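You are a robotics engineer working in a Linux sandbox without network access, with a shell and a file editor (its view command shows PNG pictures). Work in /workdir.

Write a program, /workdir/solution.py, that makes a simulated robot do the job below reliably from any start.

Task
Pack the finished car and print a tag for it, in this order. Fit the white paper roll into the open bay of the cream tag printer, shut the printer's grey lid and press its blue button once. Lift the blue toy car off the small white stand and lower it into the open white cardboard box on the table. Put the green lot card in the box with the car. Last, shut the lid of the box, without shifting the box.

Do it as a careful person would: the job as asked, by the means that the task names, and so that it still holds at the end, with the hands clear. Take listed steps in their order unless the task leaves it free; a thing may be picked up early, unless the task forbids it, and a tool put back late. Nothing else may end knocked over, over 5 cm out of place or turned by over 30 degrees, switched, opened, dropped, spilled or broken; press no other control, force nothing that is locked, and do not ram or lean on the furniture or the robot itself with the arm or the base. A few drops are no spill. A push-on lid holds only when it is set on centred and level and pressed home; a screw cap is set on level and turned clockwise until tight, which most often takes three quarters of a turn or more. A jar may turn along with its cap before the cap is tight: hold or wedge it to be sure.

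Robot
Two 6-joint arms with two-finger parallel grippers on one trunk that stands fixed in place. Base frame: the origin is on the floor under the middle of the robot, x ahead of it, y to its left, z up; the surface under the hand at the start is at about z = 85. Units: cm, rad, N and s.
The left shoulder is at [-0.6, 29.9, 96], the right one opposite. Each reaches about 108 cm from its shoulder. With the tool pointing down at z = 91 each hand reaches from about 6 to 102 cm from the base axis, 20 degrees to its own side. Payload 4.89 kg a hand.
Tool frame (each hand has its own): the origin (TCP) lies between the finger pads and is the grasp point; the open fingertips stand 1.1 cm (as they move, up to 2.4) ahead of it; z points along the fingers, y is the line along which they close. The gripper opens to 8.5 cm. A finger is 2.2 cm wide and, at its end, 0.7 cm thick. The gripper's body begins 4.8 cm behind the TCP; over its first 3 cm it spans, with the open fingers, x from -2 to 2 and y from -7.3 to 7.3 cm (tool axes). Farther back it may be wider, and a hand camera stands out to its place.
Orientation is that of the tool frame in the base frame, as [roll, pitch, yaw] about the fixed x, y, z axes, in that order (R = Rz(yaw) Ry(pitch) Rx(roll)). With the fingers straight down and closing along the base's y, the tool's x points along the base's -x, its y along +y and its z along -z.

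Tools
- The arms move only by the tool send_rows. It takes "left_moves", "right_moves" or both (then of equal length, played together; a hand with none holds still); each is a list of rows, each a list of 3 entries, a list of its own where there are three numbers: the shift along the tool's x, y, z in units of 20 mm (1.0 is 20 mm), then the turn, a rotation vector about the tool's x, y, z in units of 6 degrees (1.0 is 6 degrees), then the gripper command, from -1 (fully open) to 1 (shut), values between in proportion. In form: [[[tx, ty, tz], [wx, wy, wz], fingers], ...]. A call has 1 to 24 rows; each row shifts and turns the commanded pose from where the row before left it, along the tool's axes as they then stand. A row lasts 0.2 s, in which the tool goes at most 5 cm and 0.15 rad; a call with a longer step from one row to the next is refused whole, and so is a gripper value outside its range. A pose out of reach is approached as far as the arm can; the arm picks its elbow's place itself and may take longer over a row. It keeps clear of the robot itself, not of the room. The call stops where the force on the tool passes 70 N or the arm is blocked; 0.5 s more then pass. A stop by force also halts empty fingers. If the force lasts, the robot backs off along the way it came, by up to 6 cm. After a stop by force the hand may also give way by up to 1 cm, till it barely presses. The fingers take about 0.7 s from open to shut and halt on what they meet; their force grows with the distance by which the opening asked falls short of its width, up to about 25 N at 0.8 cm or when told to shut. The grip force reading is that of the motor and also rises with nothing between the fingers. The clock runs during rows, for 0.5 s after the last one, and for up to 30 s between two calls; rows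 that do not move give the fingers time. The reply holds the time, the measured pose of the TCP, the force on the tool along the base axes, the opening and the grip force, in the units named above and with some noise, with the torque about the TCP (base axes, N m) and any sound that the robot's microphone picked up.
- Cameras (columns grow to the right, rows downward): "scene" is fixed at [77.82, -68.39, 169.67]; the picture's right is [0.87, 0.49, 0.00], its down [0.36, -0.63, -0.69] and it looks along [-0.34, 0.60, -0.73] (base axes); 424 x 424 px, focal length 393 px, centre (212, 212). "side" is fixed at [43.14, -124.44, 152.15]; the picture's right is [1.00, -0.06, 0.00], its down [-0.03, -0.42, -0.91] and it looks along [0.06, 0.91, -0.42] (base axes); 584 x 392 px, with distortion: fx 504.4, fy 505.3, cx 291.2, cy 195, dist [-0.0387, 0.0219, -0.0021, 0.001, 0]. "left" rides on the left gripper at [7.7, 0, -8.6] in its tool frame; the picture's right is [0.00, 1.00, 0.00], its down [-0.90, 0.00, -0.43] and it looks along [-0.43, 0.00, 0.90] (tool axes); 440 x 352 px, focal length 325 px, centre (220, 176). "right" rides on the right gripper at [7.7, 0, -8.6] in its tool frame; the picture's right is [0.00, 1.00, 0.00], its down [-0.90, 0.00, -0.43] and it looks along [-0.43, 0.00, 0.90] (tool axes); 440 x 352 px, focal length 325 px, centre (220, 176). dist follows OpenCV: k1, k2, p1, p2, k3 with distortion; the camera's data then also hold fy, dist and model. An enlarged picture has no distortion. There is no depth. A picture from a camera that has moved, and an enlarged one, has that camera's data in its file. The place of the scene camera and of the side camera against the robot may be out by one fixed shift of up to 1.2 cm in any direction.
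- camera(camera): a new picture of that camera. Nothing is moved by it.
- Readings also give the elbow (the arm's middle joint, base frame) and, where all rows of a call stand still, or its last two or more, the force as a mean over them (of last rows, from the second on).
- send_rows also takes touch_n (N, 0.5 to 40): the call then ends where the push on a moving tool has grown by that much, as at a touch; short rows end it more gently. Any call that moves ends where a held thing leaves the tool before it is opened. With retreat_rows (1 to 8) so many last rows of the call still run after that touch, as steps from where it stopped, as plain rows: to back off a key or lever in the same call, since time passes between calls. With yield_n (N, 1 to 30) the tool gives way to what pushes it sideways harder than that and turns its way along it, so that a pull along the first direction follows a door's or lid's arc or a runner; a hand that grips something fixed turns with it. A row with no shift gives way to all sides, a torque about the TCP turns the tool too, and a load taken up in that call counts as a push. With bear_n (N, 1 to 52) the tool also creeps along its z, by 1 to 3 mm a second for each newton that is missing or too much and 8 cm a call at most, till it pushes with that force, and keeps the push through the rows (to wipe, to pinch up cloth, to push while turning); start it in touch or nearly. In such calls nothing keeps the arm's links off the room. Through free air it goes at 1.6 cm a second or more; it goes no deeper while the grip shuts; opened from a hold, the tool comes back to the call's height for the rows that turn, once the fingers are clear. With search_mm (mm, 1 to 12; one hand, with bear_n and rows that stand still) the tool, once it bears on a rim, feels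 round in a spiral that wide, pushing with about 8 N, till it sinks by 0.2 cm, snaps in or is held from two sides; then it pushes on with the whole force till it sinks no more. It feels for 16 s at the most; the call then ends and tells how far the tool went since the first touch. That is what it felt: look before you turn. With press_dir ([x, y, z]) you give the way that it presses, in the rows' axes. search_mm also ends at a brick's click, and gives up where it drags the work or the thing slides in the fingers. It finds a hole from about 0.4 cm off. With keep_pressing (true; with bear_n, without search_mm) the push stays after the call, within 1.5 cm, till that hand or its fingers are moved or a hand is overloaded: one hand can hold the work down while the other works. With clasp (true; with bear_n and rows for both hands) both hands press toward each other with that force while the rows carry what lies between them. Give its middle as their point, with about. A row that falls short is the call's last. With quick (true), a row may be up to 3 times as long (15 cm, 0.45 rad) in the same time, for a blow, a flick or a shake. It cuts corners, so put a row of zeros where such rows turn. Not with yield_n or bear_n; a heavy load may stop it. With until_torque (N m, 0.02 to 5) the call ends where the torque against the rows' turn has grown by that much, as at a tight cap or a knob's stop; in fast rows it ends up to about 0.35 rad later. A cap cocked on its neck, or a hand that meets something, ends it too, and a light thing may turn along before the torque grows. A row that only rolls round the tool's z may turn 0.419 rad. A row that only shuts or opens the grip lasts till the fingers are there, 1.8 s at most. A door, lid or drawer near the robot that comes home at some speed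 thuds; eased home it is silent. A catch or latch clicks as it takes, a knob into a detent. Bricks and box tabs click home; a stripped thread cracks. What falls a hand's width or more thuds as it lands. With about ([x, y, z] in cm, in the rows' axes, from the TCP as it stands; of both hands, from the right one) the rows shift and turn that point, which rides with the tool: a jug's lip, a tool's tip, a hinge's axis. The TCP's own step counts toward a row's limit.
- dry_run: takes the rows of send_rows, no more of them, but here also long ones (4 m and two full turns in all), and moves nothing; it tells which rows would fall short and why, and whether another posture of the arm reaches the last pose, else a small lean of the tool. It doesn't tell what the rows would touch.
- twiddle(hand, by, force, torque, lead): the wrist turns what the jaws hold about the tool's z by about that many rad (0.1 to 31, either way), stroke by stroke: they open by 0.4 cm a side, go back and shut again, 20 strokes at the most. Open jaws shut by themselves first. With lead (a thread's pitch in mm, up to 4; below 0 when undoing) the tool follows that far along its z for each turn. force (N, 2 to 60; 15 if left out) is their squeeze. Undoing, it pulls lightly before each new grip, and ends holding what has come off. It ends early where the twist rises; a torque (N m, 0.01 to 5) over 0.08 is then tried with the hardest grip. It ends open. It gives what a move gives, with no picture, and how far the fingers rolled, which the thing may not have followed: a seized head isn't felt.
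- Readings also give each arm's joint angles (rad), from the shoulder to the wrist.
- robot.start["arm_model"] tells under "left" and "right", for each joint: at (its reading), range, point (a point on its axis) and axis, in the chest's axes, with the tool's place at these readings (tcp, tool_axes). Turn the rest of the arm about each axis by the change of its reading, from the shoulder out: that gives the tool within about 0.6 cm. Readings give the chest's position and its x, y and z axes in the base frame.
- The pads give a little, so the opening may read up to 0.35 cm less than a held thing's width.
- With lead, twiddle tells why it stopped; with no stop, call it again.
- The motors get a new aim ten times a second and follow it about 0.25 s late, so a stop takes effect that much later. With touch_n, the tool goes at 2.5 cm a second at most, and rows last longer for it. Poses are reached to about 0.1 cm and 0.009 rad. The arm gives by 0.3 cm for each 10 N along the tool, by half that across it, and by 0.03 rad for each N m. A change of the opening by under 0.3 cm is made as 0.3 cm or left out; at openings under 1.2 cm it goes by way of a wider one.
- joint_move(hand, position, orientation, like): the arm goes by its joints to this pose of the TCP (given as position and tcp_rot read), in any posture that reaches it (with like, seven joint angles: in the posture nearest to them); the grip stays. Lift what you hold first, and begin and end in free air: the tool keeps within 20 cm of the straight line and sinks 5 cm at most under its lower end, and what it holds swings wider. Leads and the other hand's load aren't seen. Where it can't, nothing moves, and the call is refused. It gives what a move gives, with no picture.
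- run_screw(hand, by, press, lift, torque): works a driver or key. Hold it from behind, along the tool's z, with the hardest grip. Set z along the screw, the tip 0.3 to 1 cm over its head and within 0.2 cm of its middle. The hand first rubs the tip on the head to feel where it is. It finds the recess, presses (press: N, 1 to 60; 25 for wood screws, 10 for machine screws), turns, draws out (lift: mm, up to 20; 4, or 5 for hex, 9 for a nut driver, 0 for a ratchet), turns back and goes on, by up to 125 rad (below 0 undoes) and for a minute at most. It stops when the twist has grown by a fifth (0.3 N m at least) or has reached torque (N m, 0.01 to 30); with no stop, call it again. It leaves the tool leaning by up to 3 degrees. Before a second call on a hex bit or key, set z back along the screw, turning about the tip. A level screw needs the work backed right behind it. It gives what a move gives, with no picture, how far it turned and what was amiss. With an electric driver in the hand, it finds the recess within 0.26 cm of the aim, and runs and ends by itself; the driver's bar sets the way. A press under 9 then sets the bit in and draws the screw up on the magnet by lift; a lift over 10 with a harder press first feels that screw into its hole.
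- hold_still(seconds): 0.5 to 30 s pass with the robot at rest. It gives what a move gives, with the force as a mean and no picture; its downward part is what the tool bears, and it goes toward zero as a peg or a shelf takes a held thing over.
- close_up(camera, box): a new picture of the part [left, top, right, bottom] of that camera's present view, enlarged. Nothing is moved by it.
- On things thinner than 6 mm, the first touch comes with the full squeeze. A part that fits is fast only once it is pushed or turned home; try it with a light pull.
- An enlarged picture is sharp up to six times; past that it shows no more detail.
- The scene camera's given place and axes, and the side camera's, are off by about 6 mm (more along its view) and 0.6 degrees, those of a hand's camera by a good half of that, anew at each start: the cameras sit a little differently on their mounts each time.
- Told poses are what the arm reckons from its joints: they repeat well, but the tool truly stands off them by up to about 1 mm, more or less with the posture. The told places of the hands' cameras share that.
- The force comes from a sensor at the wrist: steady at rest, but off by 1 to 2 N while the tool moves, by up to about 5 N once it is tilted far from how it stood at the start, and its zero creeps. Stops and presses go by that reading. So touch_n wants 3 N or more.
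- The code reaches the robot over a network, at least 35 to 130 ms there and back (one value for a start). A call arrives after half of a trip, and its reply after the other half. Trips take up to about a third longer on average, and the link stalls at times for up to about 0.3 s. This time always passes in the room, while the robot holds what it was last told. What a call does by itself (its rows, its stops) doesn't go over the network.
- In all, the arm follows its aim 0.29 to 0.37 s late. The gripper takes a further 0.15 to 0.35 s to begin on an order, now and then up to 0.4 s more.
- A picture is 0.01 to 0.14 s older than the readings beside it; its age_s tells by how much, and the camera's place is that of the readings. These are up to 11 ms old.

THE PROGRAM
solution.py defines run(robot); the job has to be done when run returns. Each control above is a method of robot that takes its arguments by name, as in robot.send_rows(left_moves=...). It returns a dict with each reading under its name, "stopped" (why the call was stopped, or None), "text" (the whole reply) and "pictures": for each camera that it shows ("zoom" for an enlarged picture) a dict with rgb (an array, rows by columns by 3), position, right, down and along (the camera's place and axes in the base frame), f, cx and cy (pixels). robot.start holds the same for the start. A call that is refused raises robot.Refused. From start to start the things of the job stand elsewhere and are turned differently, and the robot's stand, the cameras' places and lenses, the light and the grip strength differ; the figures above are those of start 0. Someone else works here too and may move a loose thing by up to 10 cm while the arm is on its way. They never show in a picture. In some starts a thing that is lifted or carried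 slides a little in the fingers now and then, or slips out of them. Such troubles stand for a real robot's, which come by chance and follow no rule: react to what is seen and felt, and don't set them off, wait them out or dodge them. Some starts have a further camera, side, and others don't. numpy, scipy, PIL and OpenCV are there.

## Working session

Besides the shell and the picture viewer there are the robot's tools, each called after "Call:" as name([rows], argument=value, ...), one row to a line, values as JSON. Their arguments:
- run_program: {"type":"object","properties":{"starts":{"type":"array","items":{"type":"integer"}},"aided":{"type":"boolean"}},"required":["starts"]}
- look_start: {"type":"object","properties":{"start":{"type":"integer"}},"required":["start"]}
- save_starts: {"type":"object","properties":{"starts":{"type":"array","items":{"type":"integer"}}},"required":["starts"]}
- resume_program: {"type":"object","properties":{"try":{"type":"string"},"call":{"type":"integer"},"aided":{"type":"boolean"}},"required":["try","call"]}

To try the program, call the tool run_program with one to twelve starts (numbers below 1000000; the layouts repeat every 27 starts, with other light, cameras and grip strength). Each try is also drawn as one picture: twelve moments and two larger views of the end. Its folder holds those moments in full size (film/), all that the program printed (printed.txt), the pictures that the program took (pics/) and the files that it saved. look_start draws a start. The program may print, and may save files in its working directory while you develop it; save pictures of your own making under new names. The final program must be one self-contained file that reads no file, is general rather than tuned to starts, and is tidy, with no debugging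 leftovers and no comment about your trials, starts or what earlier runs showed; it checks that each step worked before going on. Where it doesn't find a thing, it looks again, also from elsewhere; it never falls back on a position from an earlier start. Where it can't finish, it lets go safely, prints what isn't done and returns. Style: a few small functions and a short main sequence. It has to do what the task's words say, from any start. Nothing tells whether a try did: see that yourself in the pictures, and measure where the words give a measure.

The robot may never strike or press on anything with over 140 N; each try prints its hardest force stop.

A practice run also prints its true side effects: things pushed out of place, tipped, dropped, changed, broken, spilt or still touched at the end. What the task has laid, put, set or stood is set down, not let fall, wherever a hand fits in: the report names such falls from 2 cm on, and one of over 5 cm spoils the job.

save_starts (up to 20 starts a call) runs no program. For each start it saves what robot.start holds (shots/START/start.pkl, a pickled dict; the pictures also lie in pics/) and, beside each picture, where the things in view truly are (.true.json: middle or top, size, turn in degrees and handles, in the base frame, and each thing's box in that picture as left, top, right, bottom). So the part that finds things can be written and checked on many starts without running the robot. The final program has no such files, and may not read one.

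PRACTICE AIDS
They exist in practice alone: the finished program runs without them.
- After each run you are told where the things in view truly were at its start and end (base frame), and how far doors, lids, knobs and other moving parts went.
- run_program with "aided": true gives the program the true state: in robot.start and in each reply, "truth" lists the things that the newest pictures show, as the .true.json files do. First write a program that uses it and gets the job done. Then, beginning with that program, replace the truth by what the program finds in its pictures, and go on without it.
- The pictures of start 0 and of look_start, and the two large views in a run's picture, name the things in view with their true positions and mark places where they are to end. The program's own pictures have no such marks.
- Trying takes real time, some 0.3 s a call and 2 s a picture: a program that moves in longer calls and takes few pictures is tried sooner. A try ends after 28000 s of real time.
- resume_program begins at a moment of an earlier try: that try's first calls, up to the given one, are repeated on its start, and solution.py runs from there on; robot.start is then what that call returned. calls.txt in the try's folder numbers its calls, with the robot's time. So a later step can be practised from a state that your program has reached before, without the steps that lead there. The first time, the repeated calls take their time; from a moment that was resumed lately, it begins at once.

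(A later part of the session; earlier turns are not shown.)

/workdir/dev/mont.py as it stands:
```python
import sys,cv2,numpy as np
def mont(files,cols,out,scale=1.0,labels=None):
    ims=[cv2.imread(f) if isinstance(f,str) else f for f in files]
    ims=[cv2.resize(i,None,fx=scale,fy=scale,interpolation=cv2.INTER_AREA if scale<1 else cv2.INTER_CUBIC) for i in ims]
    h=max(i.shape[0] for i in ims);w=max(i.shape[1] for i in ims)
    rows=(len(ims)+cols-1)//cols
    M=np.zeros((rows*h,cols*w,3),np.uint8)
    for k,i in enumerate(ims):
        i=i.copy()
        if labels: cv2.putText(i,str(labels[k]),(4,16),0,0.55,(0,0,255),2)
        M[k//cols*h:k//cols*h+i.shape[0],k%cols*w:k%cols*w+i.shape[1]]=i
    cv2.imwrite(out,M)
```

Call:
run_program(starts=[1053,1054,1055,1056,1057,1058,1059,1060,1061])

```text
start 1053: the program ran to its end; ended at 386 s after 187 calls; force stops 0; side effects: none; picture: runs/069_start1053/film.png
truly, at the start (base frame, cm): tag roll middle [44.0, -15.0, 88.0], turned -42.0 degrees; printer lid middle [89.1, -25.5, 98.4], turned to 80.0 degrees (shut 0.0, open 105.0); print button middle [77.5, -28.9, 93.5], slid to -0.0 (shut 0.0, open 0.3); toy car middle [58.7, 34.2, 91.5], turned -35.0 degrees; toy box middle [36.6, 1.7, 89.3], turned -81.0 degrees; lot card middle [39.0, -37.0, 91.7], turned -90.0 degrees; box lid middle [43.1, 2.7, 99.8], turned to 100.0 degrees (shut 0.0, open 150.0); direction switch middle [61.6, -11.5, 103.9], slid to -0.5 (shut -0.5, open 0.5); cordless screwdriver middle [63.5, -11.5, 97.5], turned -90.0 degrees; start button middle [61.9, 6.5, 88.7], slid to -0.0 (shut 0.0, open 0.3); stop button middle [61.9, 0.5, 88.7], slid to -0.0 (shut 0.0, open 0.3); car roof middle [56.0, 16.5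, 85.3], turned -80.0 degrees; bonnet screw middle [56.8, 31.5, 92.3], turned -35.0 degrees; front left wheel middle [58.9, 28.1, 89.7], turned to 0.0 degrees (shut 0.0, open 360.0); tape measure middle [39.0, -37.0, 88.3], turned -90.0 degrees; front right wheel middle [52.9, 32.3, 89.7], turned to 0.0 degrees (shut 0.0, open 360.0)
truly, at the end (base frame, cm): tag roll middle [84.3, -25.5, 89.3], turned 0.0 degrees; printer lid middle [85.1, -25.5, 93.9], turned to -0.0 degrees (shut 0.0, open 105.0); print button middle [77.5, -28.9, 93.5], slid to -0.0 (shut 0.0, open 0.3); toy car middle [36.0, 1.2, 88.9], turned -172.0 degrees; toy box middle [36.4, 1.6, 89.3], turned -82.0 degrees; lot card middle [40.2, 2.0, 89.0], turned 98.0 degrees; box lid middle [35.9, 1.6, 93.6], turned to -0.0 degrees (shut 0.0, open 150.0); tape measure middle [39.0, -37.0, 88.3], turned -90.0 degrees; bench scale tare button middle [54.9, -54.0, 86.9], slid to -0.0 (shut 0.0, open 0.2); bench scale middle [63.5, -48.5, 85.9], turned -90.0 degrees
truly, parts that move: printer lid turns from 0 (shut) to 105 (open) degrees: 80 at the start, -0 to 80 on the way, -0 at the end; print button slides from 0 (shut) to 3 (open) mm: -0 at the start, -0 to 2.4 on the way, -0 at the end; box lid turns from 0 (shut) to 150 (open) degrees: 100 at the start, -0 to 100.8 on the way, -0 at the end; direction switch slides from -5 (shut) to 5 (open) mm: -5 at the start, -5 to -5 on the way, -5 at the end; start button slides from 0 (shut) to 3 (open) mm: -0 at the start, -0 to -0 on the way, -0 at the end; stop button slides from 0 (shut) to 3 (open) mm: -0 at the start, -0 to -0 on the way, -0 at the end; front left wheel turns from 0 (shut) to 360 (open) degrees: 0 at the start, 0 to 12.1 on the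 way, 12.1 at the end; front right wheel turns from 0 (shut) to 360 (open) degrees: 0 at the start, 0 to 0.3 on the way, 0.3 at the end
All done.

start 1054: the program ran to its end; ended at 469 s after 241 calls; force stops 0; side effects: none; picture: runs/069_start1054/film.png
truly, at the start (base frame, cm): tag roll middle [36.9, -9.1, 88.0], turned 146.0 degrees; printer roll bay top [84.4, -25.5, 86.4], turned -90.0 degrees; printer lid middle [89.1, -25.5, 98.4], turned to 80.0 degrees (shut 0.0, open 105.0); print button middle [77.5, -28.9, 93.5], slid to -0.0 (shut 0.0, open 0.3); toy car middle [58.7, 34.2, 91.5], turned -35.0 degrees; toy box middle [37.0, 11.1, 89.3], turned -1.0 degrees; lot card middle [38.9, -37.0, 91.7], turned -90.0 degrees; box lid middle [37.1, 17.7, 99.8], turned to 100.0 degrees (shut 0.0, open 150.0); direction switch middle [61.5, -11.5, 103.9], slid to -0.5 (shut -0.5, open 0.5); cordless screwdriver middle [63.5, -11.5, 97.5], turned -90.0 degrees; car roof middle [59.7, 35.6, 94.1], turned -35.0 degrees; roof screw middle [60.1, 36.2, 94.2], turned -35.0 degrees; front right wheel middle [52.9, 32.3, 89.7], turned to 0.0 degrees (shut 0.0, open 360.0); front left wheel middle [58.9, 28.1, 89.7], turned to 0.0 degrees (shut 0.0, open 360.0); tape measure middle [39.0, -37.0, 88.3], turned -90.0 degrees; spare wheel middle [55.8, -21.5, 86.0], turned -82.0 degrees
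truly, at the end (base frame, cm): tag roll middle [84.2, -25.5, 89.3], turned -180.0 degrees; printer lid middle [85.1, -25.5, 93.9], turned to -0.0 degrees (shut 0.0, open 105.0); print button middle [77.5, -28.9, 93.5], slid to -0.0 (shut 0.0, open 0.3); toy car middle [36.5, 10.5, 88.9], turned -92.0 degrees; toy box middle [37.0, 10.9, 89.3], turned -1.0 degrees; lot card middle [37.0, 14.7, 89.0], turned -2.0 degrees; box lid middle [37.0, 10.4, 93.6], turned to -0.0 degrees (shut 0.0, open 150.0); tape measure middle [39.0, -37.0, 88.3], turned -90.0 degrees; bench scale tare button middle [54.9, -54.0, 86.9], slid to -0.0 (shut 0.0, open 0.2); bench scale middle [63.5, -48.5, 85.9], turned -90.0 degrees
truly, parts that move: printer lid turns from 0 (shut) to 105 (open) degrees: 80 at the start, -0 to 80 on the way, -0 at the end; print button slides from 0 (shut) to 3 (open) mm: -0 at the start, -0 to 2.5 on the way, -0 at the end; box lid turns from 0 (shut) to 150 (open) degrees: 100 at the start, -0 to 100.4 on the way, -0 at the end; direction switch slides from -5 (shut) to 5 (open) mm: -5 at the start, -5 to -5 on the way, -5 at the end; front right wheel turns from 0 (shut) to 360 (open) degrees: 0 at the start, 0 to 0.3 on the way, 0.3 at the end; front left wheel turns from 0 (shut) to 360 (open) degrees: 0 at the start, 0 to 13.9 on the way, 13.8 at the end; rear left wheel turns from 0 (shut) to 360 (open) degrees: 0 at the start, 0 to 0.8 on the way, 0.8 at the end; rear right wheel turns from 0 (shut) to 360 (open) degrees: 0 at the start, 0 to 0 on the way, 0 at the end
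Trouble: the card has moved
All done.

start 1055: the program ran to its end; ended at 386 s after 184 calls; force stops 0; side effects: none; picture: runs/069_start1055/film.png
truly, at the start (base frame, cm): tag roll middle [45.8, -23.6, 88.0], turned -66.0 degrees; printer lid middle [94.1, -30.5, 98.4], turned to 80.0 degrees (shut 0.0, open 105.0); print button middle [82.5, -33.9, 93.5], slid to -0.0 (shut 0.0, open 0.3); toy car middle [63.7, 29.2, 91.5], turned -35.0 degrees; toy box middle [41.8, -1.9, 89.3], turned 177.0 degrees; lot card middle [44.0, -42.0, 91.7], turned -90.0 degrees; box lid middle [41.5, -8.5, 99.8], turned to 100.0 degrees (shut 0.0, open 150.0); tape measure middle [44.0, -42.0, 88.3], turned -90.0 degrees; cordless screwdriver middle [68.5, -16.5, 97.5], turned -90.0 degrees; spare wheel middle [60.7, -30.3, 86.0], turned -47.0 degrees; parts tray middle [62.5, -29.5, 86.8], turned -88.0 degrees; spare wheel middle [60.8, -26.5, 86.0], turned -82.0 degrees; spare wheel middle [64.1, -32.2, 86.0], turned -71.0 degrees; spare wheel middle [64.3, -28.1, 86.0], turned -58.0 degrees; bench scale tare button middle [59.9, -59.0, 86.9], slid to -0.0 (shut 0.0, open 0.2); spare screw middle [58.0, -15.6, 85.8], turned -130.0 degrees
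truly, at the end (base frame, cm): tag roll middle [89.7, -30.4, 89.2], turned 0.0 degrees; printer lid middle [90.1, -30.5, 93.9], turned to -0.0 degrees (shut 0.0, open 105.0); print button middle [82.5, -33.9, 93.5], slid to -0.0 (shut 0.0, open 0.3); toy car middle [41.5, -1.1, 88.9], turned -91.0 degrees; toy box middle [41.8, -1.7, 89.3], turned 178.0 degrees; lot card middle [41.5, -5.3, 88.9], turned -1.0 degrees; box lid middle [41.8, -1.1, 93.6], turned to -0.0 degrees (shut 0.0, open 150.0); tape measure middle [44.0, -42.0, 88.3], turned -90.0 degrees; bench scale tare button middle [59.9, -59.0, 86.9], slid to -0.0 (shut 0.0, open 0.2); bench scale middle [68.5, -53.5, 85.9], turned -90.0 degrees
truly, parts that move: printer lid turns from 0 (shut) to 105 (open) degrees: 80 at the start, -0 to 80 on the way, -0 at the end; print button slides from 0 (shut) to 3 (open) mm: -0 at the start, -0 to 2.4 on the way, -0 at the end; box lid turns from 0 (shut) to 150 (open) degrees: 100 at the start, -0 to 100.8 on the way, -0 at the end; bench scale tare button slides from 0 (shut) to 2 (open) mm: -0 at the start, -0 to -0 on the way, -0 at the end; rear left wheel turns from 0 (shut) to 360 (open) degrees: 0 at the start, -1.4 to 0 on the way, -1.2 at the end; front left wheel turns from 0 (shut) to 360 (open) degrees: 0 at the start, -1.4 to 0 on the way, -1.2 at the end; rear right wheel turns from 0 (shut) to 360 (open) degrees: 0 at the start, -1.3 to 0 on the way, -1.1 at the end; front right wheel turns from 0 (shut) to 360 (open) degrees: 0 at the start, 0 to 9.7 on the way, 9.2 at the end
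All done.

start 1056: the program ran to its end; ended at 384 s after 186 calls; force stops 0; side effects: none; picture: runs/069_start1056/film.png
truly, at the start (base frame, cm): tag roll middle [47.9, -18.2, 88.0], turned 16.0 degrees; printer roll bay top [84.4, -20.5, 86.4], turned -90.0 degrees; printer lid middle [89.1, -20.5, 98.4], turned to 80.0 degrees (shut 0.0, open 105.0); print button middle [77.5, -23.9, 93.5], slid to -0.0 (shut 0.0, open 0.3); toy car middle [58.7, 39.2, 91.5], turned -35.0 degrees; toy box middle [38.6, 8.6, 89.3], turned -14.0 degrees; lot card middle [38.9, -32.0, 91.7], turned -90.0 degrees; box lid middle [40.2, 15.0, 99.8], turned to 100.0 degrees (shut 0.0, open 150.0); direction switch middle [61.5, -6.5, 103.9], slid to -0.5 (shut -0.5, open 0.5); bonnet screw middle [56.8, 36.5, 92.3], turned -35.0 degrees; car roof middle [59.7, 40.6, 94.1], turned -35.0 degrees; front left wheel middle [58.9, 33.1, 89.7], turned to 0.0 degrees (shut 0.0, open 360.0); roof screw middle [60.1, 41.2, 94.2], turned -35.0 degrees; start button middle [61.9, 11.5, 88.7], slid to -0.0 (shut 0.0, open 0.3); front right wheel middle [52.9, 37.3, 89.7], turned to 0.0 degrees (shut 0.0, open 360.0); car roof middle [56.0, 21.4, 85.3], turned -80.0 degrees
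truly, at the end (base frame, cm): tag roll middle [84.5, -20.4, 89.2], turned -1.0 degrees; printer lid middle [85.1, -20.5, 93.9], turned to -0.0 degrees (shut 0.0, open 105.0); print button middle [77.5, -23.9, 93.5], slid to -0.0 (shut 0.0, open 0.3); toy car middle [38.3, 8.0, 88.9], turned -104.0 degrees; toy box middle [38.6, 8.5, 89.3], turned -14.0 degrees; lot card middle [39.6, 12.0, 88.9], turned -14.0 degrees; box lid middle [38.4, 7.9, 93.6], turned to -0.0 degrees (shut 0.0, open 150.0); bench scale tare button middle [54.9, -49.0, 86.9], slid to -0.0 (shut 0.0, open 0.2); tape measure middle [39.0, -32.0, 88.3], turned -90.0 degrees; bench scale middle [63.5, -43.5, 85.9], turned -90.0 degrees
truly, parts that move: printer lid turns from 0 (shut) to 105 (open) degrees: 80 at the start, -0 to 80 on the way, -0 at the end; print button slides from 0 (shut) to 3 (open) mm: -0 at the start, -0 to 2.4 on the way, -0 at the end; box lid turns from 0 (shut) to 150 (open) degrees: 100 at the start, -0 to 100.4 on the way, -0 at the end; direction switch slides from -5 (shut) to 5 (open) mm: -5 at the start, -5 to -5 on the way, -5 at the end; front left wheel turns from 0 (shut) to 360 (open) degrees: 0 at the start, -1.7 to 0 on the way, -1.6 at the end; start button slides from 0 (shut) to 3 (open) mm: -0 at the start, -0 to -0 on the way, -0 at the end; front right wheel turns from 0 (shut) to 360 (open) degrees: 0 at the start, 0 to 0.2 on the way, 0.2 at the end; rear right wheel turns from 0 (shut) to 360 (open) degrees: 0 at the start, 0 to 0 on the way, 0 at the end
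All done.

start 1057: the program ran to its end; ended at 454 s after 231 calls; force stops 0; side effects: none; picture: runs/069_start1057/film.png
truly, at the start (base frame, cm): tag roll middle [46.9, -21.1, 88.0], turned 140.0 degrees; printer lid middle [89.1, -25.5, 98.4], turned to 80.0 degrees (shut 0.0, open 105.0); print button middle [77.5, -28.9, 93.5], slid to -0.0 (shut 0.0, open 0.3); toy car middle [58.7, 34.2, 91.5], turned -35.0 degrees; toy box middle [48.0, 3.7, 89.3], turned 171.0 degrees; lot card middle [39.0, -37.0, 91.7], turned -90.0 degrees; box lid middle [46.9, -2.8, 99.8], turned to 100.0 degrees (shut 0.0, open 150.0); direction switch middle [61.6, -11.5, 103.9], slid to -0.5 (shut -0.5, open 0.5); tape measure middle [39.0, -37.0, 88.3], turned -90.0 degrees; cordless screwdriver middle [63.5, -11.5, 97.5], turned -90.0 degrees; bonnet screw middle [56.8, 31.5, 92.3], turned -35.0 degrees; start button middle [61.9, 6.5, 88.7], slid to -0.0 (shut 0.0, open 0.3); car roof middle [56.0, 16.5, 85.3], turned -80.0 degrees; spare wheel middle [55.7, -25.3, 86.0], turned -47.0 degrees; front left wheel middle [58.9, 28.1, 89.7], turned to 0.0 degrees (shut 0.0, open 360.0); stop button middle [61.9, 0.5, 88.7], slid to -0.0 (shut 0.0, open 0.3)
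truly, at the end (base frame, cm): tag roll middle [84.6, -25.5, 89.3], turned 180.0 degrees; printer lid middle [85.1, -25.5, 93.9], turned to -0.0 degrees (shut 0.0, open 105.0); print button middle [77.5, -28.9, 93.5], slid to -0.0 (shut 0.0, open 0.3); toy car middle [48.3, 4.4, 88.9], turned -99.0 degrees; toy box middle [48.0, 3.9, 89.3], turned 171.0 degrees; lot card middle [47.7, 0.2, 89.0], turned -9.0 degrees; box lid middle [48.1, 4.4, 93.6], turned to -0.0 degrees (shut 0.0, open 150.0); tape measure middle [39.0, -37.0, 88.3], turned -90.0 degrees; bench scale tare button middle [54.9, -54.0, 86.9], slid to -0.0 (shut 0.0, open 0.2); bench scale middle [63.5, -48.5, 85.9], turned -90.0 degrees
truly, parts that move: printer lid turns from 0 (shut) to 105 (open) degrees: 80 at the start, -0 to 80 on the way, -0 at the end; print button slides from 0 (shut) to 3 (open) mm: -0 at the start, -0 to 2.4 on the way, -0 at the end; box lid turns from 0 (shut) to 150 (open) degrees: 100 at the start, -0 to 100.6 on the way, -0 at the end; direction switch slides from -5 (shut) to 5 (open) mm: -5 at the start, -5 to -5 on the way, -5 at the end; start button slides from 0 (shut) to 3 (open) mm: -0 at the start, -0 to -0 on the way, -0 at the end; front left wheel turns from 0 (shut) to 360 (open) degrees: 0 at the start, 0 to 0.1 on the way, 0.1 at the end; stop button slides from 0 (shut) to 3 (open) mm: -0 at the start, -0 to -0 on the way, -0 at the end; rear right wheel turns from 0 (shut) to 360 (open) degrees: 0 at the start, 0 to 0.4 on the way, 0.4 at the end
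Trouble: the roll is no longer in sight
All done.

start 1058: the program ran to its end; ended at 595 s after 333 calls; force stops 0; side effects: none; picture: runs/069_start1058/film.png
truly, at the start (base frame, cm): tag roll middle [49.1, -25.5, 88.0], turned -140.0 degrees; printer lid middle [94.1, -25.5, 98.4], turned to 80.0 degrees (shut 0.0, open 105.0); print button middle [82.5, -28.9, 93.5], slid to -0.0 (shut 0.0, open 0.3); toy car middle [63.7, 34.2, 91.5], turned -35.0 degrees; toy box middle [46.9, -5.5, 89.3], turned -87.0 degrees; lot card middle [43.9, -37.0, 91.7], turned -90.0 degrees; box lid middle [53.5, -5.2, 99.8], turned to 100.0 degrees (shut 0.0, open 150.0); tape measure middle [44.0, -37.0, 88.3], turned -90.0 degrees; direction switch middle [66.5, -11.5, 103.9], slid to -0.5 (shut -0.5, open 0.5); bench scale tare button middle [59.9, -54.0, 86.9], slid to -0.0 (shut 0.0, open 0.2); spare wheel middle [60.7, -25.3, 86.0], turned -47.0 degrees; spare wheel middle [64.1, -27.2, 86.0], turned -71.0 degrees; parts tray middle [62.5, -24.5, 86.8], turned -88.0 degrees; bench scale middle [68.5, -48.5, 85.9], turned -90.0 degrees; spare wheel middle [60.8, -21.5, 86.0], turned -82.0 degrees; cordless screwdriver middle [68.5, -11.5, 97.5], turned -90.0 degrees
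truly, at the end (base frame, cm): tag roll middle [89.8, -25.5, 89.3], turned -180.0 degrees; printer lid middle [90.1, -25.5, 93.9], turned to -0.0 degrees (shut 0.0, open 105.0); print button middle [82.5, -28.9, 93.5], slid to -0.0 (shut 0.0, open 0.3); toy car middle [46.7, -5.6, 88.9], turned -177.0 degrees; toy box middle [47.1, -5.5, 89.3], turned -87.0 degrees; lot card middle [51.0, -5.2, 88.9], turned 93.0 degrees; box lid middle [46.6, -5.5, 93.6], turned to -0.0 degrees (shut 0.0, open 150.0); tape measure middle [44.1, -37.1, 88.3], turned -90.0 degrees; bench scale tare button middle [59.9, -54.0, 86.9], slid to -0.0 (shut 0.0, open 0.2); bench scale middle [68.5, -48.5, 85.9], turned -90.0 degrees
truly, parts that move: printer lid turns from 0 (shut) to 105 (open) degrees: 80 at the start, -0 to 80 on the way, -0 at the end; print button slides from 0 (shut) to 3 (open) mm: -0 at the start, -0 to 2.4 on the way, -0 at the end; box lid turns from 0 (shut) to 150 (open) degrees: 100 at the start, -0 to 101 on the way, -0 at the end; direction switch slides from -5 (shut) to 5 (open) mm: -5 at the start, -5 to -5 on the way, -5 at the end; bench scale tare button slides from 0 (shut) to 2 (open) mm: -0 at the start, -0 to -0 on the way, -0 at the end; front right wheel turns from 0 (shut) to 360 (open) degrees: 0 at the start, 0 to 23.2 on the way, 22.6 at the end; rear left wheel turns from 0 (shut) to 360 (open) degrees: 0 at the start, -1.3 to 1.4 on the way, -1.3 at the end; rear right wheel turns from 0 (shut) to 360 (open) degrees: 0 at the start, -9.3 to 0 on the way, -9.3 at the end
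Trouble: the left hand has no way to get there
Trouble: the left hand didn't get through: out of reach
Trouble: the roll slipped out of the fingers
Trouble: the car slipped out of the fingers
All done.

start 1059: the program ran to its end; ended at 385 s after 189 calls; force stops 0; side effects: none; picture: runs/069_start1059/film.png
truly, at the start (base frame, cm): tag roll middle [50.1, -13.1, 88.0], turned 118.0 degrees; printer lid middle [94.1, -20.5, 98.4], turned to 80.0 degrees (shut 0.0, open 105.0); print button middle [82.5, -23.9, 93.5], slid to -0.0 (shut 0.0, open 0.3); toy car middle [63.7, 39.2, 91.5], turned -35.0 degrees; toy box middle [43.6, 7.7, 89.3], turned 110.0 degrees; lot card middle [44.0, -32.0, 91.7], turned -90.0 degrees; box lid middle [37.4, 5.4, 99.8], turned to 100.0 degrees (shut 0.0, open 150.0); direction switch middle [66.6, -6.5, 103.9], slid to -0.5 (shut -0.5, open 0.5); bonnet screw middle [61.8, 36.5, 92.3], turned -35.0 degrees; start button middle [66.9, 11.5, 88.7], slid to -0.0 (shut 0.0, open 0.3); car roof middle [61.0, 21.5, 85.3], turned -80.0 degrees; cordless screwdriver middle [68.5, -6.5, 97.5], turned -90.0 degrees; front right wheel middle [57.9, 37.3, 89.7], turned to 0.0 degrees (shut 0.0, open 360.0); stop button middle [66.9, 5.5, 88.7], slid to -0.0 (shut 0.0, open 0.3); front left wheel middle [63.9, 33.1, 89.7], turned to 0.0 degrees (shut 0.0, open 360.0); spare screw middle [57.0, -2.6, 85.8], turned 10.0 degrees
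truly, at the end (base frame, cm): tag roll middle [89.1, -20.4, 89.3], turned -180.0 degrees; printer lid middle [90.1, -20.5, 93.9], turned to -0.0 degrees (shut 0.0, open 105.0); print button middle [82.5, -23.9, 93.5], slid to -0.0 (shut 0.0, open 0.3); toy car middle [44.4, 8.0, 88.9], turned -158.0 degrees; toy box middle [43.9, 7.8, 89.3], turned 111.0 degrees; lot card middle [40.5, 6.5, 89.0], turned 112.0 degrees; box lid middle [44.4, 8.0, 93.6], turned to -0.0 degrees (shut 0.0, open 150.0); tape measure middle [44.0, -32.0, 88.3], turned -90.0 degrees; bench scale tare button middle [59.9, -49.0, 86.9], slid to -0.0 (shut 0.0, open 0.2)
truly, parts that move: printer lid turns from 0 (shut) to 105 (open) degrees: 80 at the start, -0 to 80 on the way, -0 at the end; print button slides from 0 (shut) to 3 (open) mm: -0 at the start, -0 to 2.5 on the way, -0 at the end; box lid turns from 0 (shut) to 150 (open) degrees: 100 at the start, -0 to 100.6 on the way, -0 at the end; direction switch slides from -5 (shut) to 5 (open) mm: -5 at the start, -5 to -5 on the way, -5 at the end; start button slides from 0 (shut) to 3 (open) mm: -0 at the start, -0 to -0 on the way, -0 at the end; front right wheel turns from 0 (shut) to 360 (open) degrees: 0 at the start, 0 to 4.5 on the way, 4.5 at the end; stop button slides from 0 (shut) to 3 (open) mm: -0 at the start, -0 to -0 on the way, -0 at the end; front left wheel turns from 0 (shut) to 360 (open) degrees: 0 at the start, 0 to 0.4 on the way, 0.4 at the end
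All done.

start 1060: the program ran to its end; ended at 381 s after 188 calls; force stops 0; side effects: none; picture: runs/069_start1060/film.png
truly, at the start (base frame, cm): tag roll middle [40.2, -6.4, 88.0], turned -14.0 degrees; printer lid middle [89.1, -25.5, 98.4], turned to 80.0 degrees (shut 0.0, open 105.0); print button middle [77.5, -28.9, 93.5], slid to -0.0 (shut 0.0, open 0.3); toy car middle [58.7, 34.2, 91.5], turned -35.0 degrees; toy box middle [44.4, 10.7, 89.3], turned 91.0 degrees; lot card middle [38.9, -37.0, 91.7], turned -90.0 degrees; box lid middle [37.8, 10.5, 99.8], turned to 100.0 degrees (shut 0.0, open 150.0); direction switch middle [61.5, -11.5, 103.9], slid to -0.5 (shut -0.5, open 0.5); cordless screwdriver middle [63.5, -11.5, 97.5], turned -90.0 degrees; spare wheel middle [55.7, -25.3, 86.0], turned -47.0 degrees; spare wheel middle [55.8, -21.5, 86.0], turned -82.0 degrees; parts tray middle [57.5, -24.5, 86.8], turned -88.0 degrees; spare wheel middle [59.1, -27.2, 86.0], turned -71.0 degrees; spare wheel middle [59.3, -23.1, 86.0], turned -58.0 degrees; tape measure middle [39.0, -37.0, 88.3], turned -90.0 degrees; spare screw middle [53.0, -10.6, 85.8], turned -130.0 degrees
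truly, at the end (base frame, cm): tag roll middle [84.0, -25.5, 89.3], turned -1.0 degrees; printer lid middle [85.1, -25.5, 93.9], turned to -0.0 degrees (shut 0.0, open 105.0); print button middle [77.5, -28.9, 93.5], slid to -0.0 (shut 0.0, open 0.3); toy car middle [45.0, 10.8, 88.9], turned -178.0 degrees; toy box middle [44.6, 10.7, 89.3], turned 92.0 degrees; lot card middle [40.8, 10.6, 88.9], turned 92.0 degrees; box lid middle [45.2, 10.7, 93.6], turned to -0.0 degrees (shut 0.0, open 150.0); tape measure middle [39.0, -37.0, 88.3], turned -90.0 degrees; bench scale tare button middle [54.9, -54.0, 86.9], slid to -0.0 (shut 0.0, open 0.2); bench scale middle [63.5, -48.5, 85.9], turned -90.0 degrees
truly, parts that move: printer lid turns from 0 (shut) to 105 (open) degrees: 80 at the start, -0 to 80 on the way, -0 at the end; print button slides from 0 (shut) to 3 (open) mm: -0 at the start, -0 to 2.4 on the way, -0 at the end; box lid turns from 0 (shut) to 150 (open) degrees: 100 at the start, -0 to 100.5 on the way, -0 at the end; direction switch slides from -5 (shut) to 5 (open) mm: -5 at the start, -5 to -5 on the way, -5 at the end; rear right wheel turns from 0 (shut) to 360 (open) degrees: 0 at the start, 0 to 1.5 on the way, 1.5 at the end; front right wheel turns from 0 (shut) to 360 (open) degrees: 0 at the start, 0 to 2.4 on the way, 2.4 at the end; bench scale tare button slides from 0 (shut) to 2 (open) mm: -0 at the start, -0 to -0 on the way, -0 at the end; lamp switch turns from -12 (shut) to 12 (open) degrees: -12 at the start, -12 to -12 on the way, -12 at the end
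All done.

start 1061: the program ran to its end; ended at 397 s after 187 calls; force stops 0; side effects: none; picture: runs/069_start1061/film.png
truly, at the start (base frame, cm): tag roll middle [38.3, -10.6, 88.0], turned -14.0 degrees; printer roll bay top [84.4, -25.5, 86.4], turned -90.0 degrees; printer lid middle [89.1, -25.5, 98.4], turned to 80.0 degrees (shut 0.0, open 105.0); print button middle [77.5, -28.9, 93.5], slid to -0.0 (shut 0.0, open 0.3); toy car middle [58.7, 34.2, 91.5], turned -35.0 degrees; toy box middle [34.4, 14.5, 89.3], turned -89.0 degrees; lot card middle [39.0, -37.0, 91.7], turned -90.0 degrees; box lid middle [41.0, 14.6, 99.8], turned to 100.0 degrees (shut 0.0, open 150.0); bonnet screw middle [56.8, 31.5, 92.3], turned -35.0 degrees; car roof middle [59.7, 35.6, 94.1], turned -35.0 degrees; roof screw middle [60.1, 36.2, 94.2], turned -35.0 degrees; front left wheel middle [58.9, 28.1, 89.7], turned to 0.0 degrees (shut 0.0, open 360.0); front right wheel middle [52.9, 32.3, 89.7], turned to 0.0 degrees (shut 0.0, open 360.0); direction switch middle [61.6, -11.5, 103.9], slid to -0.5 (shut -0.5, open 0.5); car roof middle [56.0, 16.5, 85.3], turned -80.0 degrees; rear left wheel middle [64.6, 36.3, 89.7], turned to 0.0 degrees (shut 0.0, open 360.0)
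truly, at the end (base frame, cm): tag roll middle [84.1, -25.4, 89.3], turned -1.0 degrees; printer lid middle [85.1, -25.5, 93.9], turned to -0.0 degrees (shut 0.0, open 105.0); print button middle [77.5, -28.9, 93.5], slid to -0.0 (shut 0.0, open 0.3); toy car middle [33.6, 14.6, 88.9], turned -180.0 degrees; toy box middle [34.1, 14.5, 89.3], turned -89.0 degrees; lot card middle [37.8, 14.5, 89.0], turned 90.0 degrees; box lid middle [33.5, 14.5, 93.6], turned to -0.0 degrees (shut 0.0, open 150.0); tape measure middle [39.0, -37.0, 88.3], turned -90.0 degrees; bench scale tare button middle [54.9, -54.0, 86.9], slid to -0.0 (shut 0.0, open 0.2); bench scale middle [63.5, -48.5, 85.9], turned -90.0 degrees
truly, parts that move: printer lid turns from 0 (shut) to 105 (open) degrees: 80 at the start, -0 to 80 on the way, -0 at the end; print button slides from 0 (shut) to 3 (open) mm: -0 at the start, -0 to 2.4 on the way, -0 at the end; box lid turns from 0 (shut) to 150 (open) degrees: 100 at the start, -0 to 100.9 on the way, -0 at the end; front left wheel turns from 0 (shut) to 360 (open) degrees: 0 at the start, 0 to 3.3 on the way, 3.3 at the end; front right wheel turns from 0 (shut) to 360 (open) degrees: 0 at the start, 0 to 0.1 on the way, 0 at the end; direction switch slides from -5 (shut) to 5 (open) mm: -5 at the start, -5 to -5 on the way, -5 at the end; rear left wheel turns from 0 (shut) to 360 (open) degrees: 0 at the start, -0.3 to 0.3 on the way, 0.3 at the end; start button slides from 0 (shut) to 3 (open) mm: -0 at the start, -0 to -0 on the way, -0 at the end
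All done.
```

```bash
cd /workdir && python3 dev/ends.py 069; cat runs/069_start1058/printed.txt; ls runs/069_start1058/ ; cat dev/ends.py; cat dev/seq.py
```

```text
Trouble: the left hand has no way to get there
Trouble: the left hand didn't get through: out of reach
Trouble: the roll slipped out of the fingers
Trouble: the car slipped out of the fingers
All done.
calls.txt
film
film.png
pics
printed.txt
solution.py
import sys,glob,json,cv2
sys.path.insert(0,'/workdir/dev')
from mont import mont
ims,labs=[],[]
for d in sorted(glob.glob(f'/workdir/runs/{sys.argv[1]}_start*')):
    R=[f for f in sorted(glob.glob(d+'/pics/*_right.json')) if json.load(open(f))['position'][0]>70 and json.load(open(f))['position'][2]<125]
    L=sorted(glob.glob(d+'/pics/*_left.png'))
    for f in (R[-1].replace('.json','.png'),L[-2],sorted(glob.glob(d+'/film/*.png'))[-1]):
        ims.append(cv2.resize(cv2.imread(f),(240,200),interpolation=cv2.INTER_AREA)); labs.append(d.split('start')[-1])
mont(ims,6,'/workdir/view/m1.png',1,labs)
import sys,glob,json,cv2
sys.path.insert(0,'/workdir/dev')
from mont import mont
d='/workdir/runs/'+sys.argv[1]; lo,hi=int(sys.argv[2]),int(sys.argv[3]); cols=int(sys.argv[4]) if len(sys.argv)>4 else 6
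ims,labs=[],[]
for f in sorted(glob.glob(d+'/pics/*.png')):
    n=int(f.split('/')[-1][:3])
    if lo<=n<=hi:
        ims.append(cv2.resize(cv2.imread(f),(1440//cols,1152//cols),interpolation=cv2.INTER_AREA)); labs.append(f.split('/')[-1][:5])
mont(ims,cols,'/workdir/view/m1.png',1,labs)
```

View /workdir/view/m1.png

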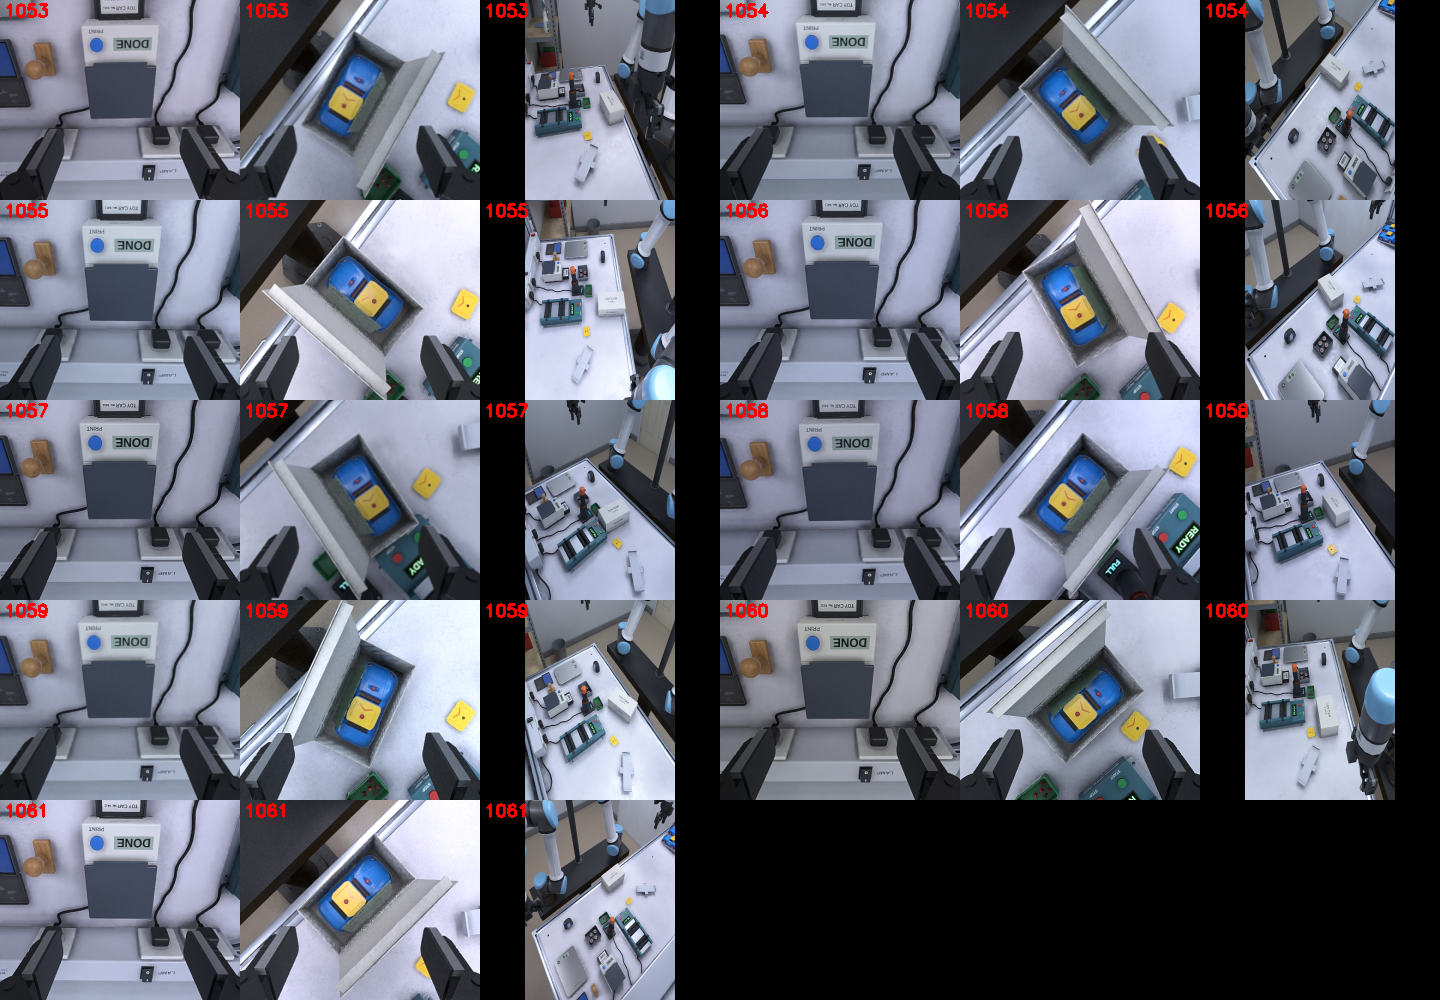

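```bash
cd /workdir && ls runs/069_start1058/pics/*.png | wc -l; cut -c1-170 runs/069_start1058/calls.txt | sed -n 1,110p
```

```text
66
1 0.1 s camera
2 0.4 s camera
3 0.7 s dry_run
4 3.1 s send_rows
5 3.1 s camera
6 3.3 s dry_run
7 6.2 s send_rows
8 6.2 s camera
9 6.4 s dry_run
10 9.3 s send_rows
11 9.3 s camera
12 9.5 s dry_run
13 12.8 s send_rows
14 13.1 s camera
15 15.7 s send_rows
16 15.8 s dry_run
17 18.9 s send_rows
18 18.9 s camera
19 19.1 s dry_run
20 22.0 s send_rows
21 22.0 s camera
22 22.1 s dry_run
23 25.1 s send_rows
24 25.1 s camera
25 28.9 s send_rows
26 43.8 s send_rows
27 43.9 s camera
28 48.9 s send_rows
29 49.0 s dry_run
30 49.6 s dry_run
31 55.2 s send_rows
32 57.1 s send_rows
33 57.1 s camera
34 59.1 s send_rows
35 59.2 s camera
36 63.4 s send_rows
37 65.8 s send_rows
38 67.9 s send_rows
39 69.6 s dry_run
40 69.7 s dry_run
41 69.8 s dry_run
42 69.8 s dry_run
43 69.9 s dry_run
44 70.0 s dry_run
45 70.1 s dry_run
46 70.1 s dry_run
47 70.2 s dry_run
48 70.2 s dry_run
49 70.3 s dry_run
50 70.4 s dry_run
51 70.5 s dry_run
52 70.5 s dry_run
53 70.6 s dry_run
54 70.7 s dry_run
55 70.7 s dry_run
56 70.8 s dry_run
57 70.9 s dry_run
58 70.9 s dry_run
59 71.0 s dry_run
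60 71.1 s dry_run
61 71.1 s dry_run
62 71.2 s dry_run
63 71.2 s dry_run
64 71.3 s dry_run
65 71.4 s dry_run
66 71.5 s dry_run
67 71.5 s dry_run
68 71.6 s dry_run
69 71.7 s dry_run
70 71.7 s dry_run
71 71.8 s dry_run
72 73.3 s send_rows
73 74.2 s send_rows
74 75.2 s send_rows
75 77.1 s send_rows
76 79.4 s send_rows
77 84.6 s send_rows
78 86.1 s send_rows
79 87.0 s send_rows
80 92.6 s send_rows
81 93.5 s send_rows
82 95.0 s send_rows
83 95.9 s send_rows
84 96.3 s dry_run
85 101.8 s send_rows
86 103.1 s send_rows
87 104.4 s send_rows
88 106.4 s send_rows
89 111.7 s send_rows
90 113.6 s send_rows
91 115.1 s send_rows
92 116.0 s send_rows
93 117.5 s send_rows
94 118.5 s send_rows
95 123.4 s send_rows
96 123.4 s camera
97 125.0 s send_rows
98 125.1 s camera
99 130.2 s send_rows
100 130.2 s dry_run
101 135.0 s send_rows
102 135.0 s camera
103 135.1 s dry_run
104 138.2 s send_rows
105 138.3 s camera
106 138.4 s dry_run
107 140.9 s send_rows
108 141.0 s camera
109 141.1 s dry_run
110 144.3 s send_rows
```

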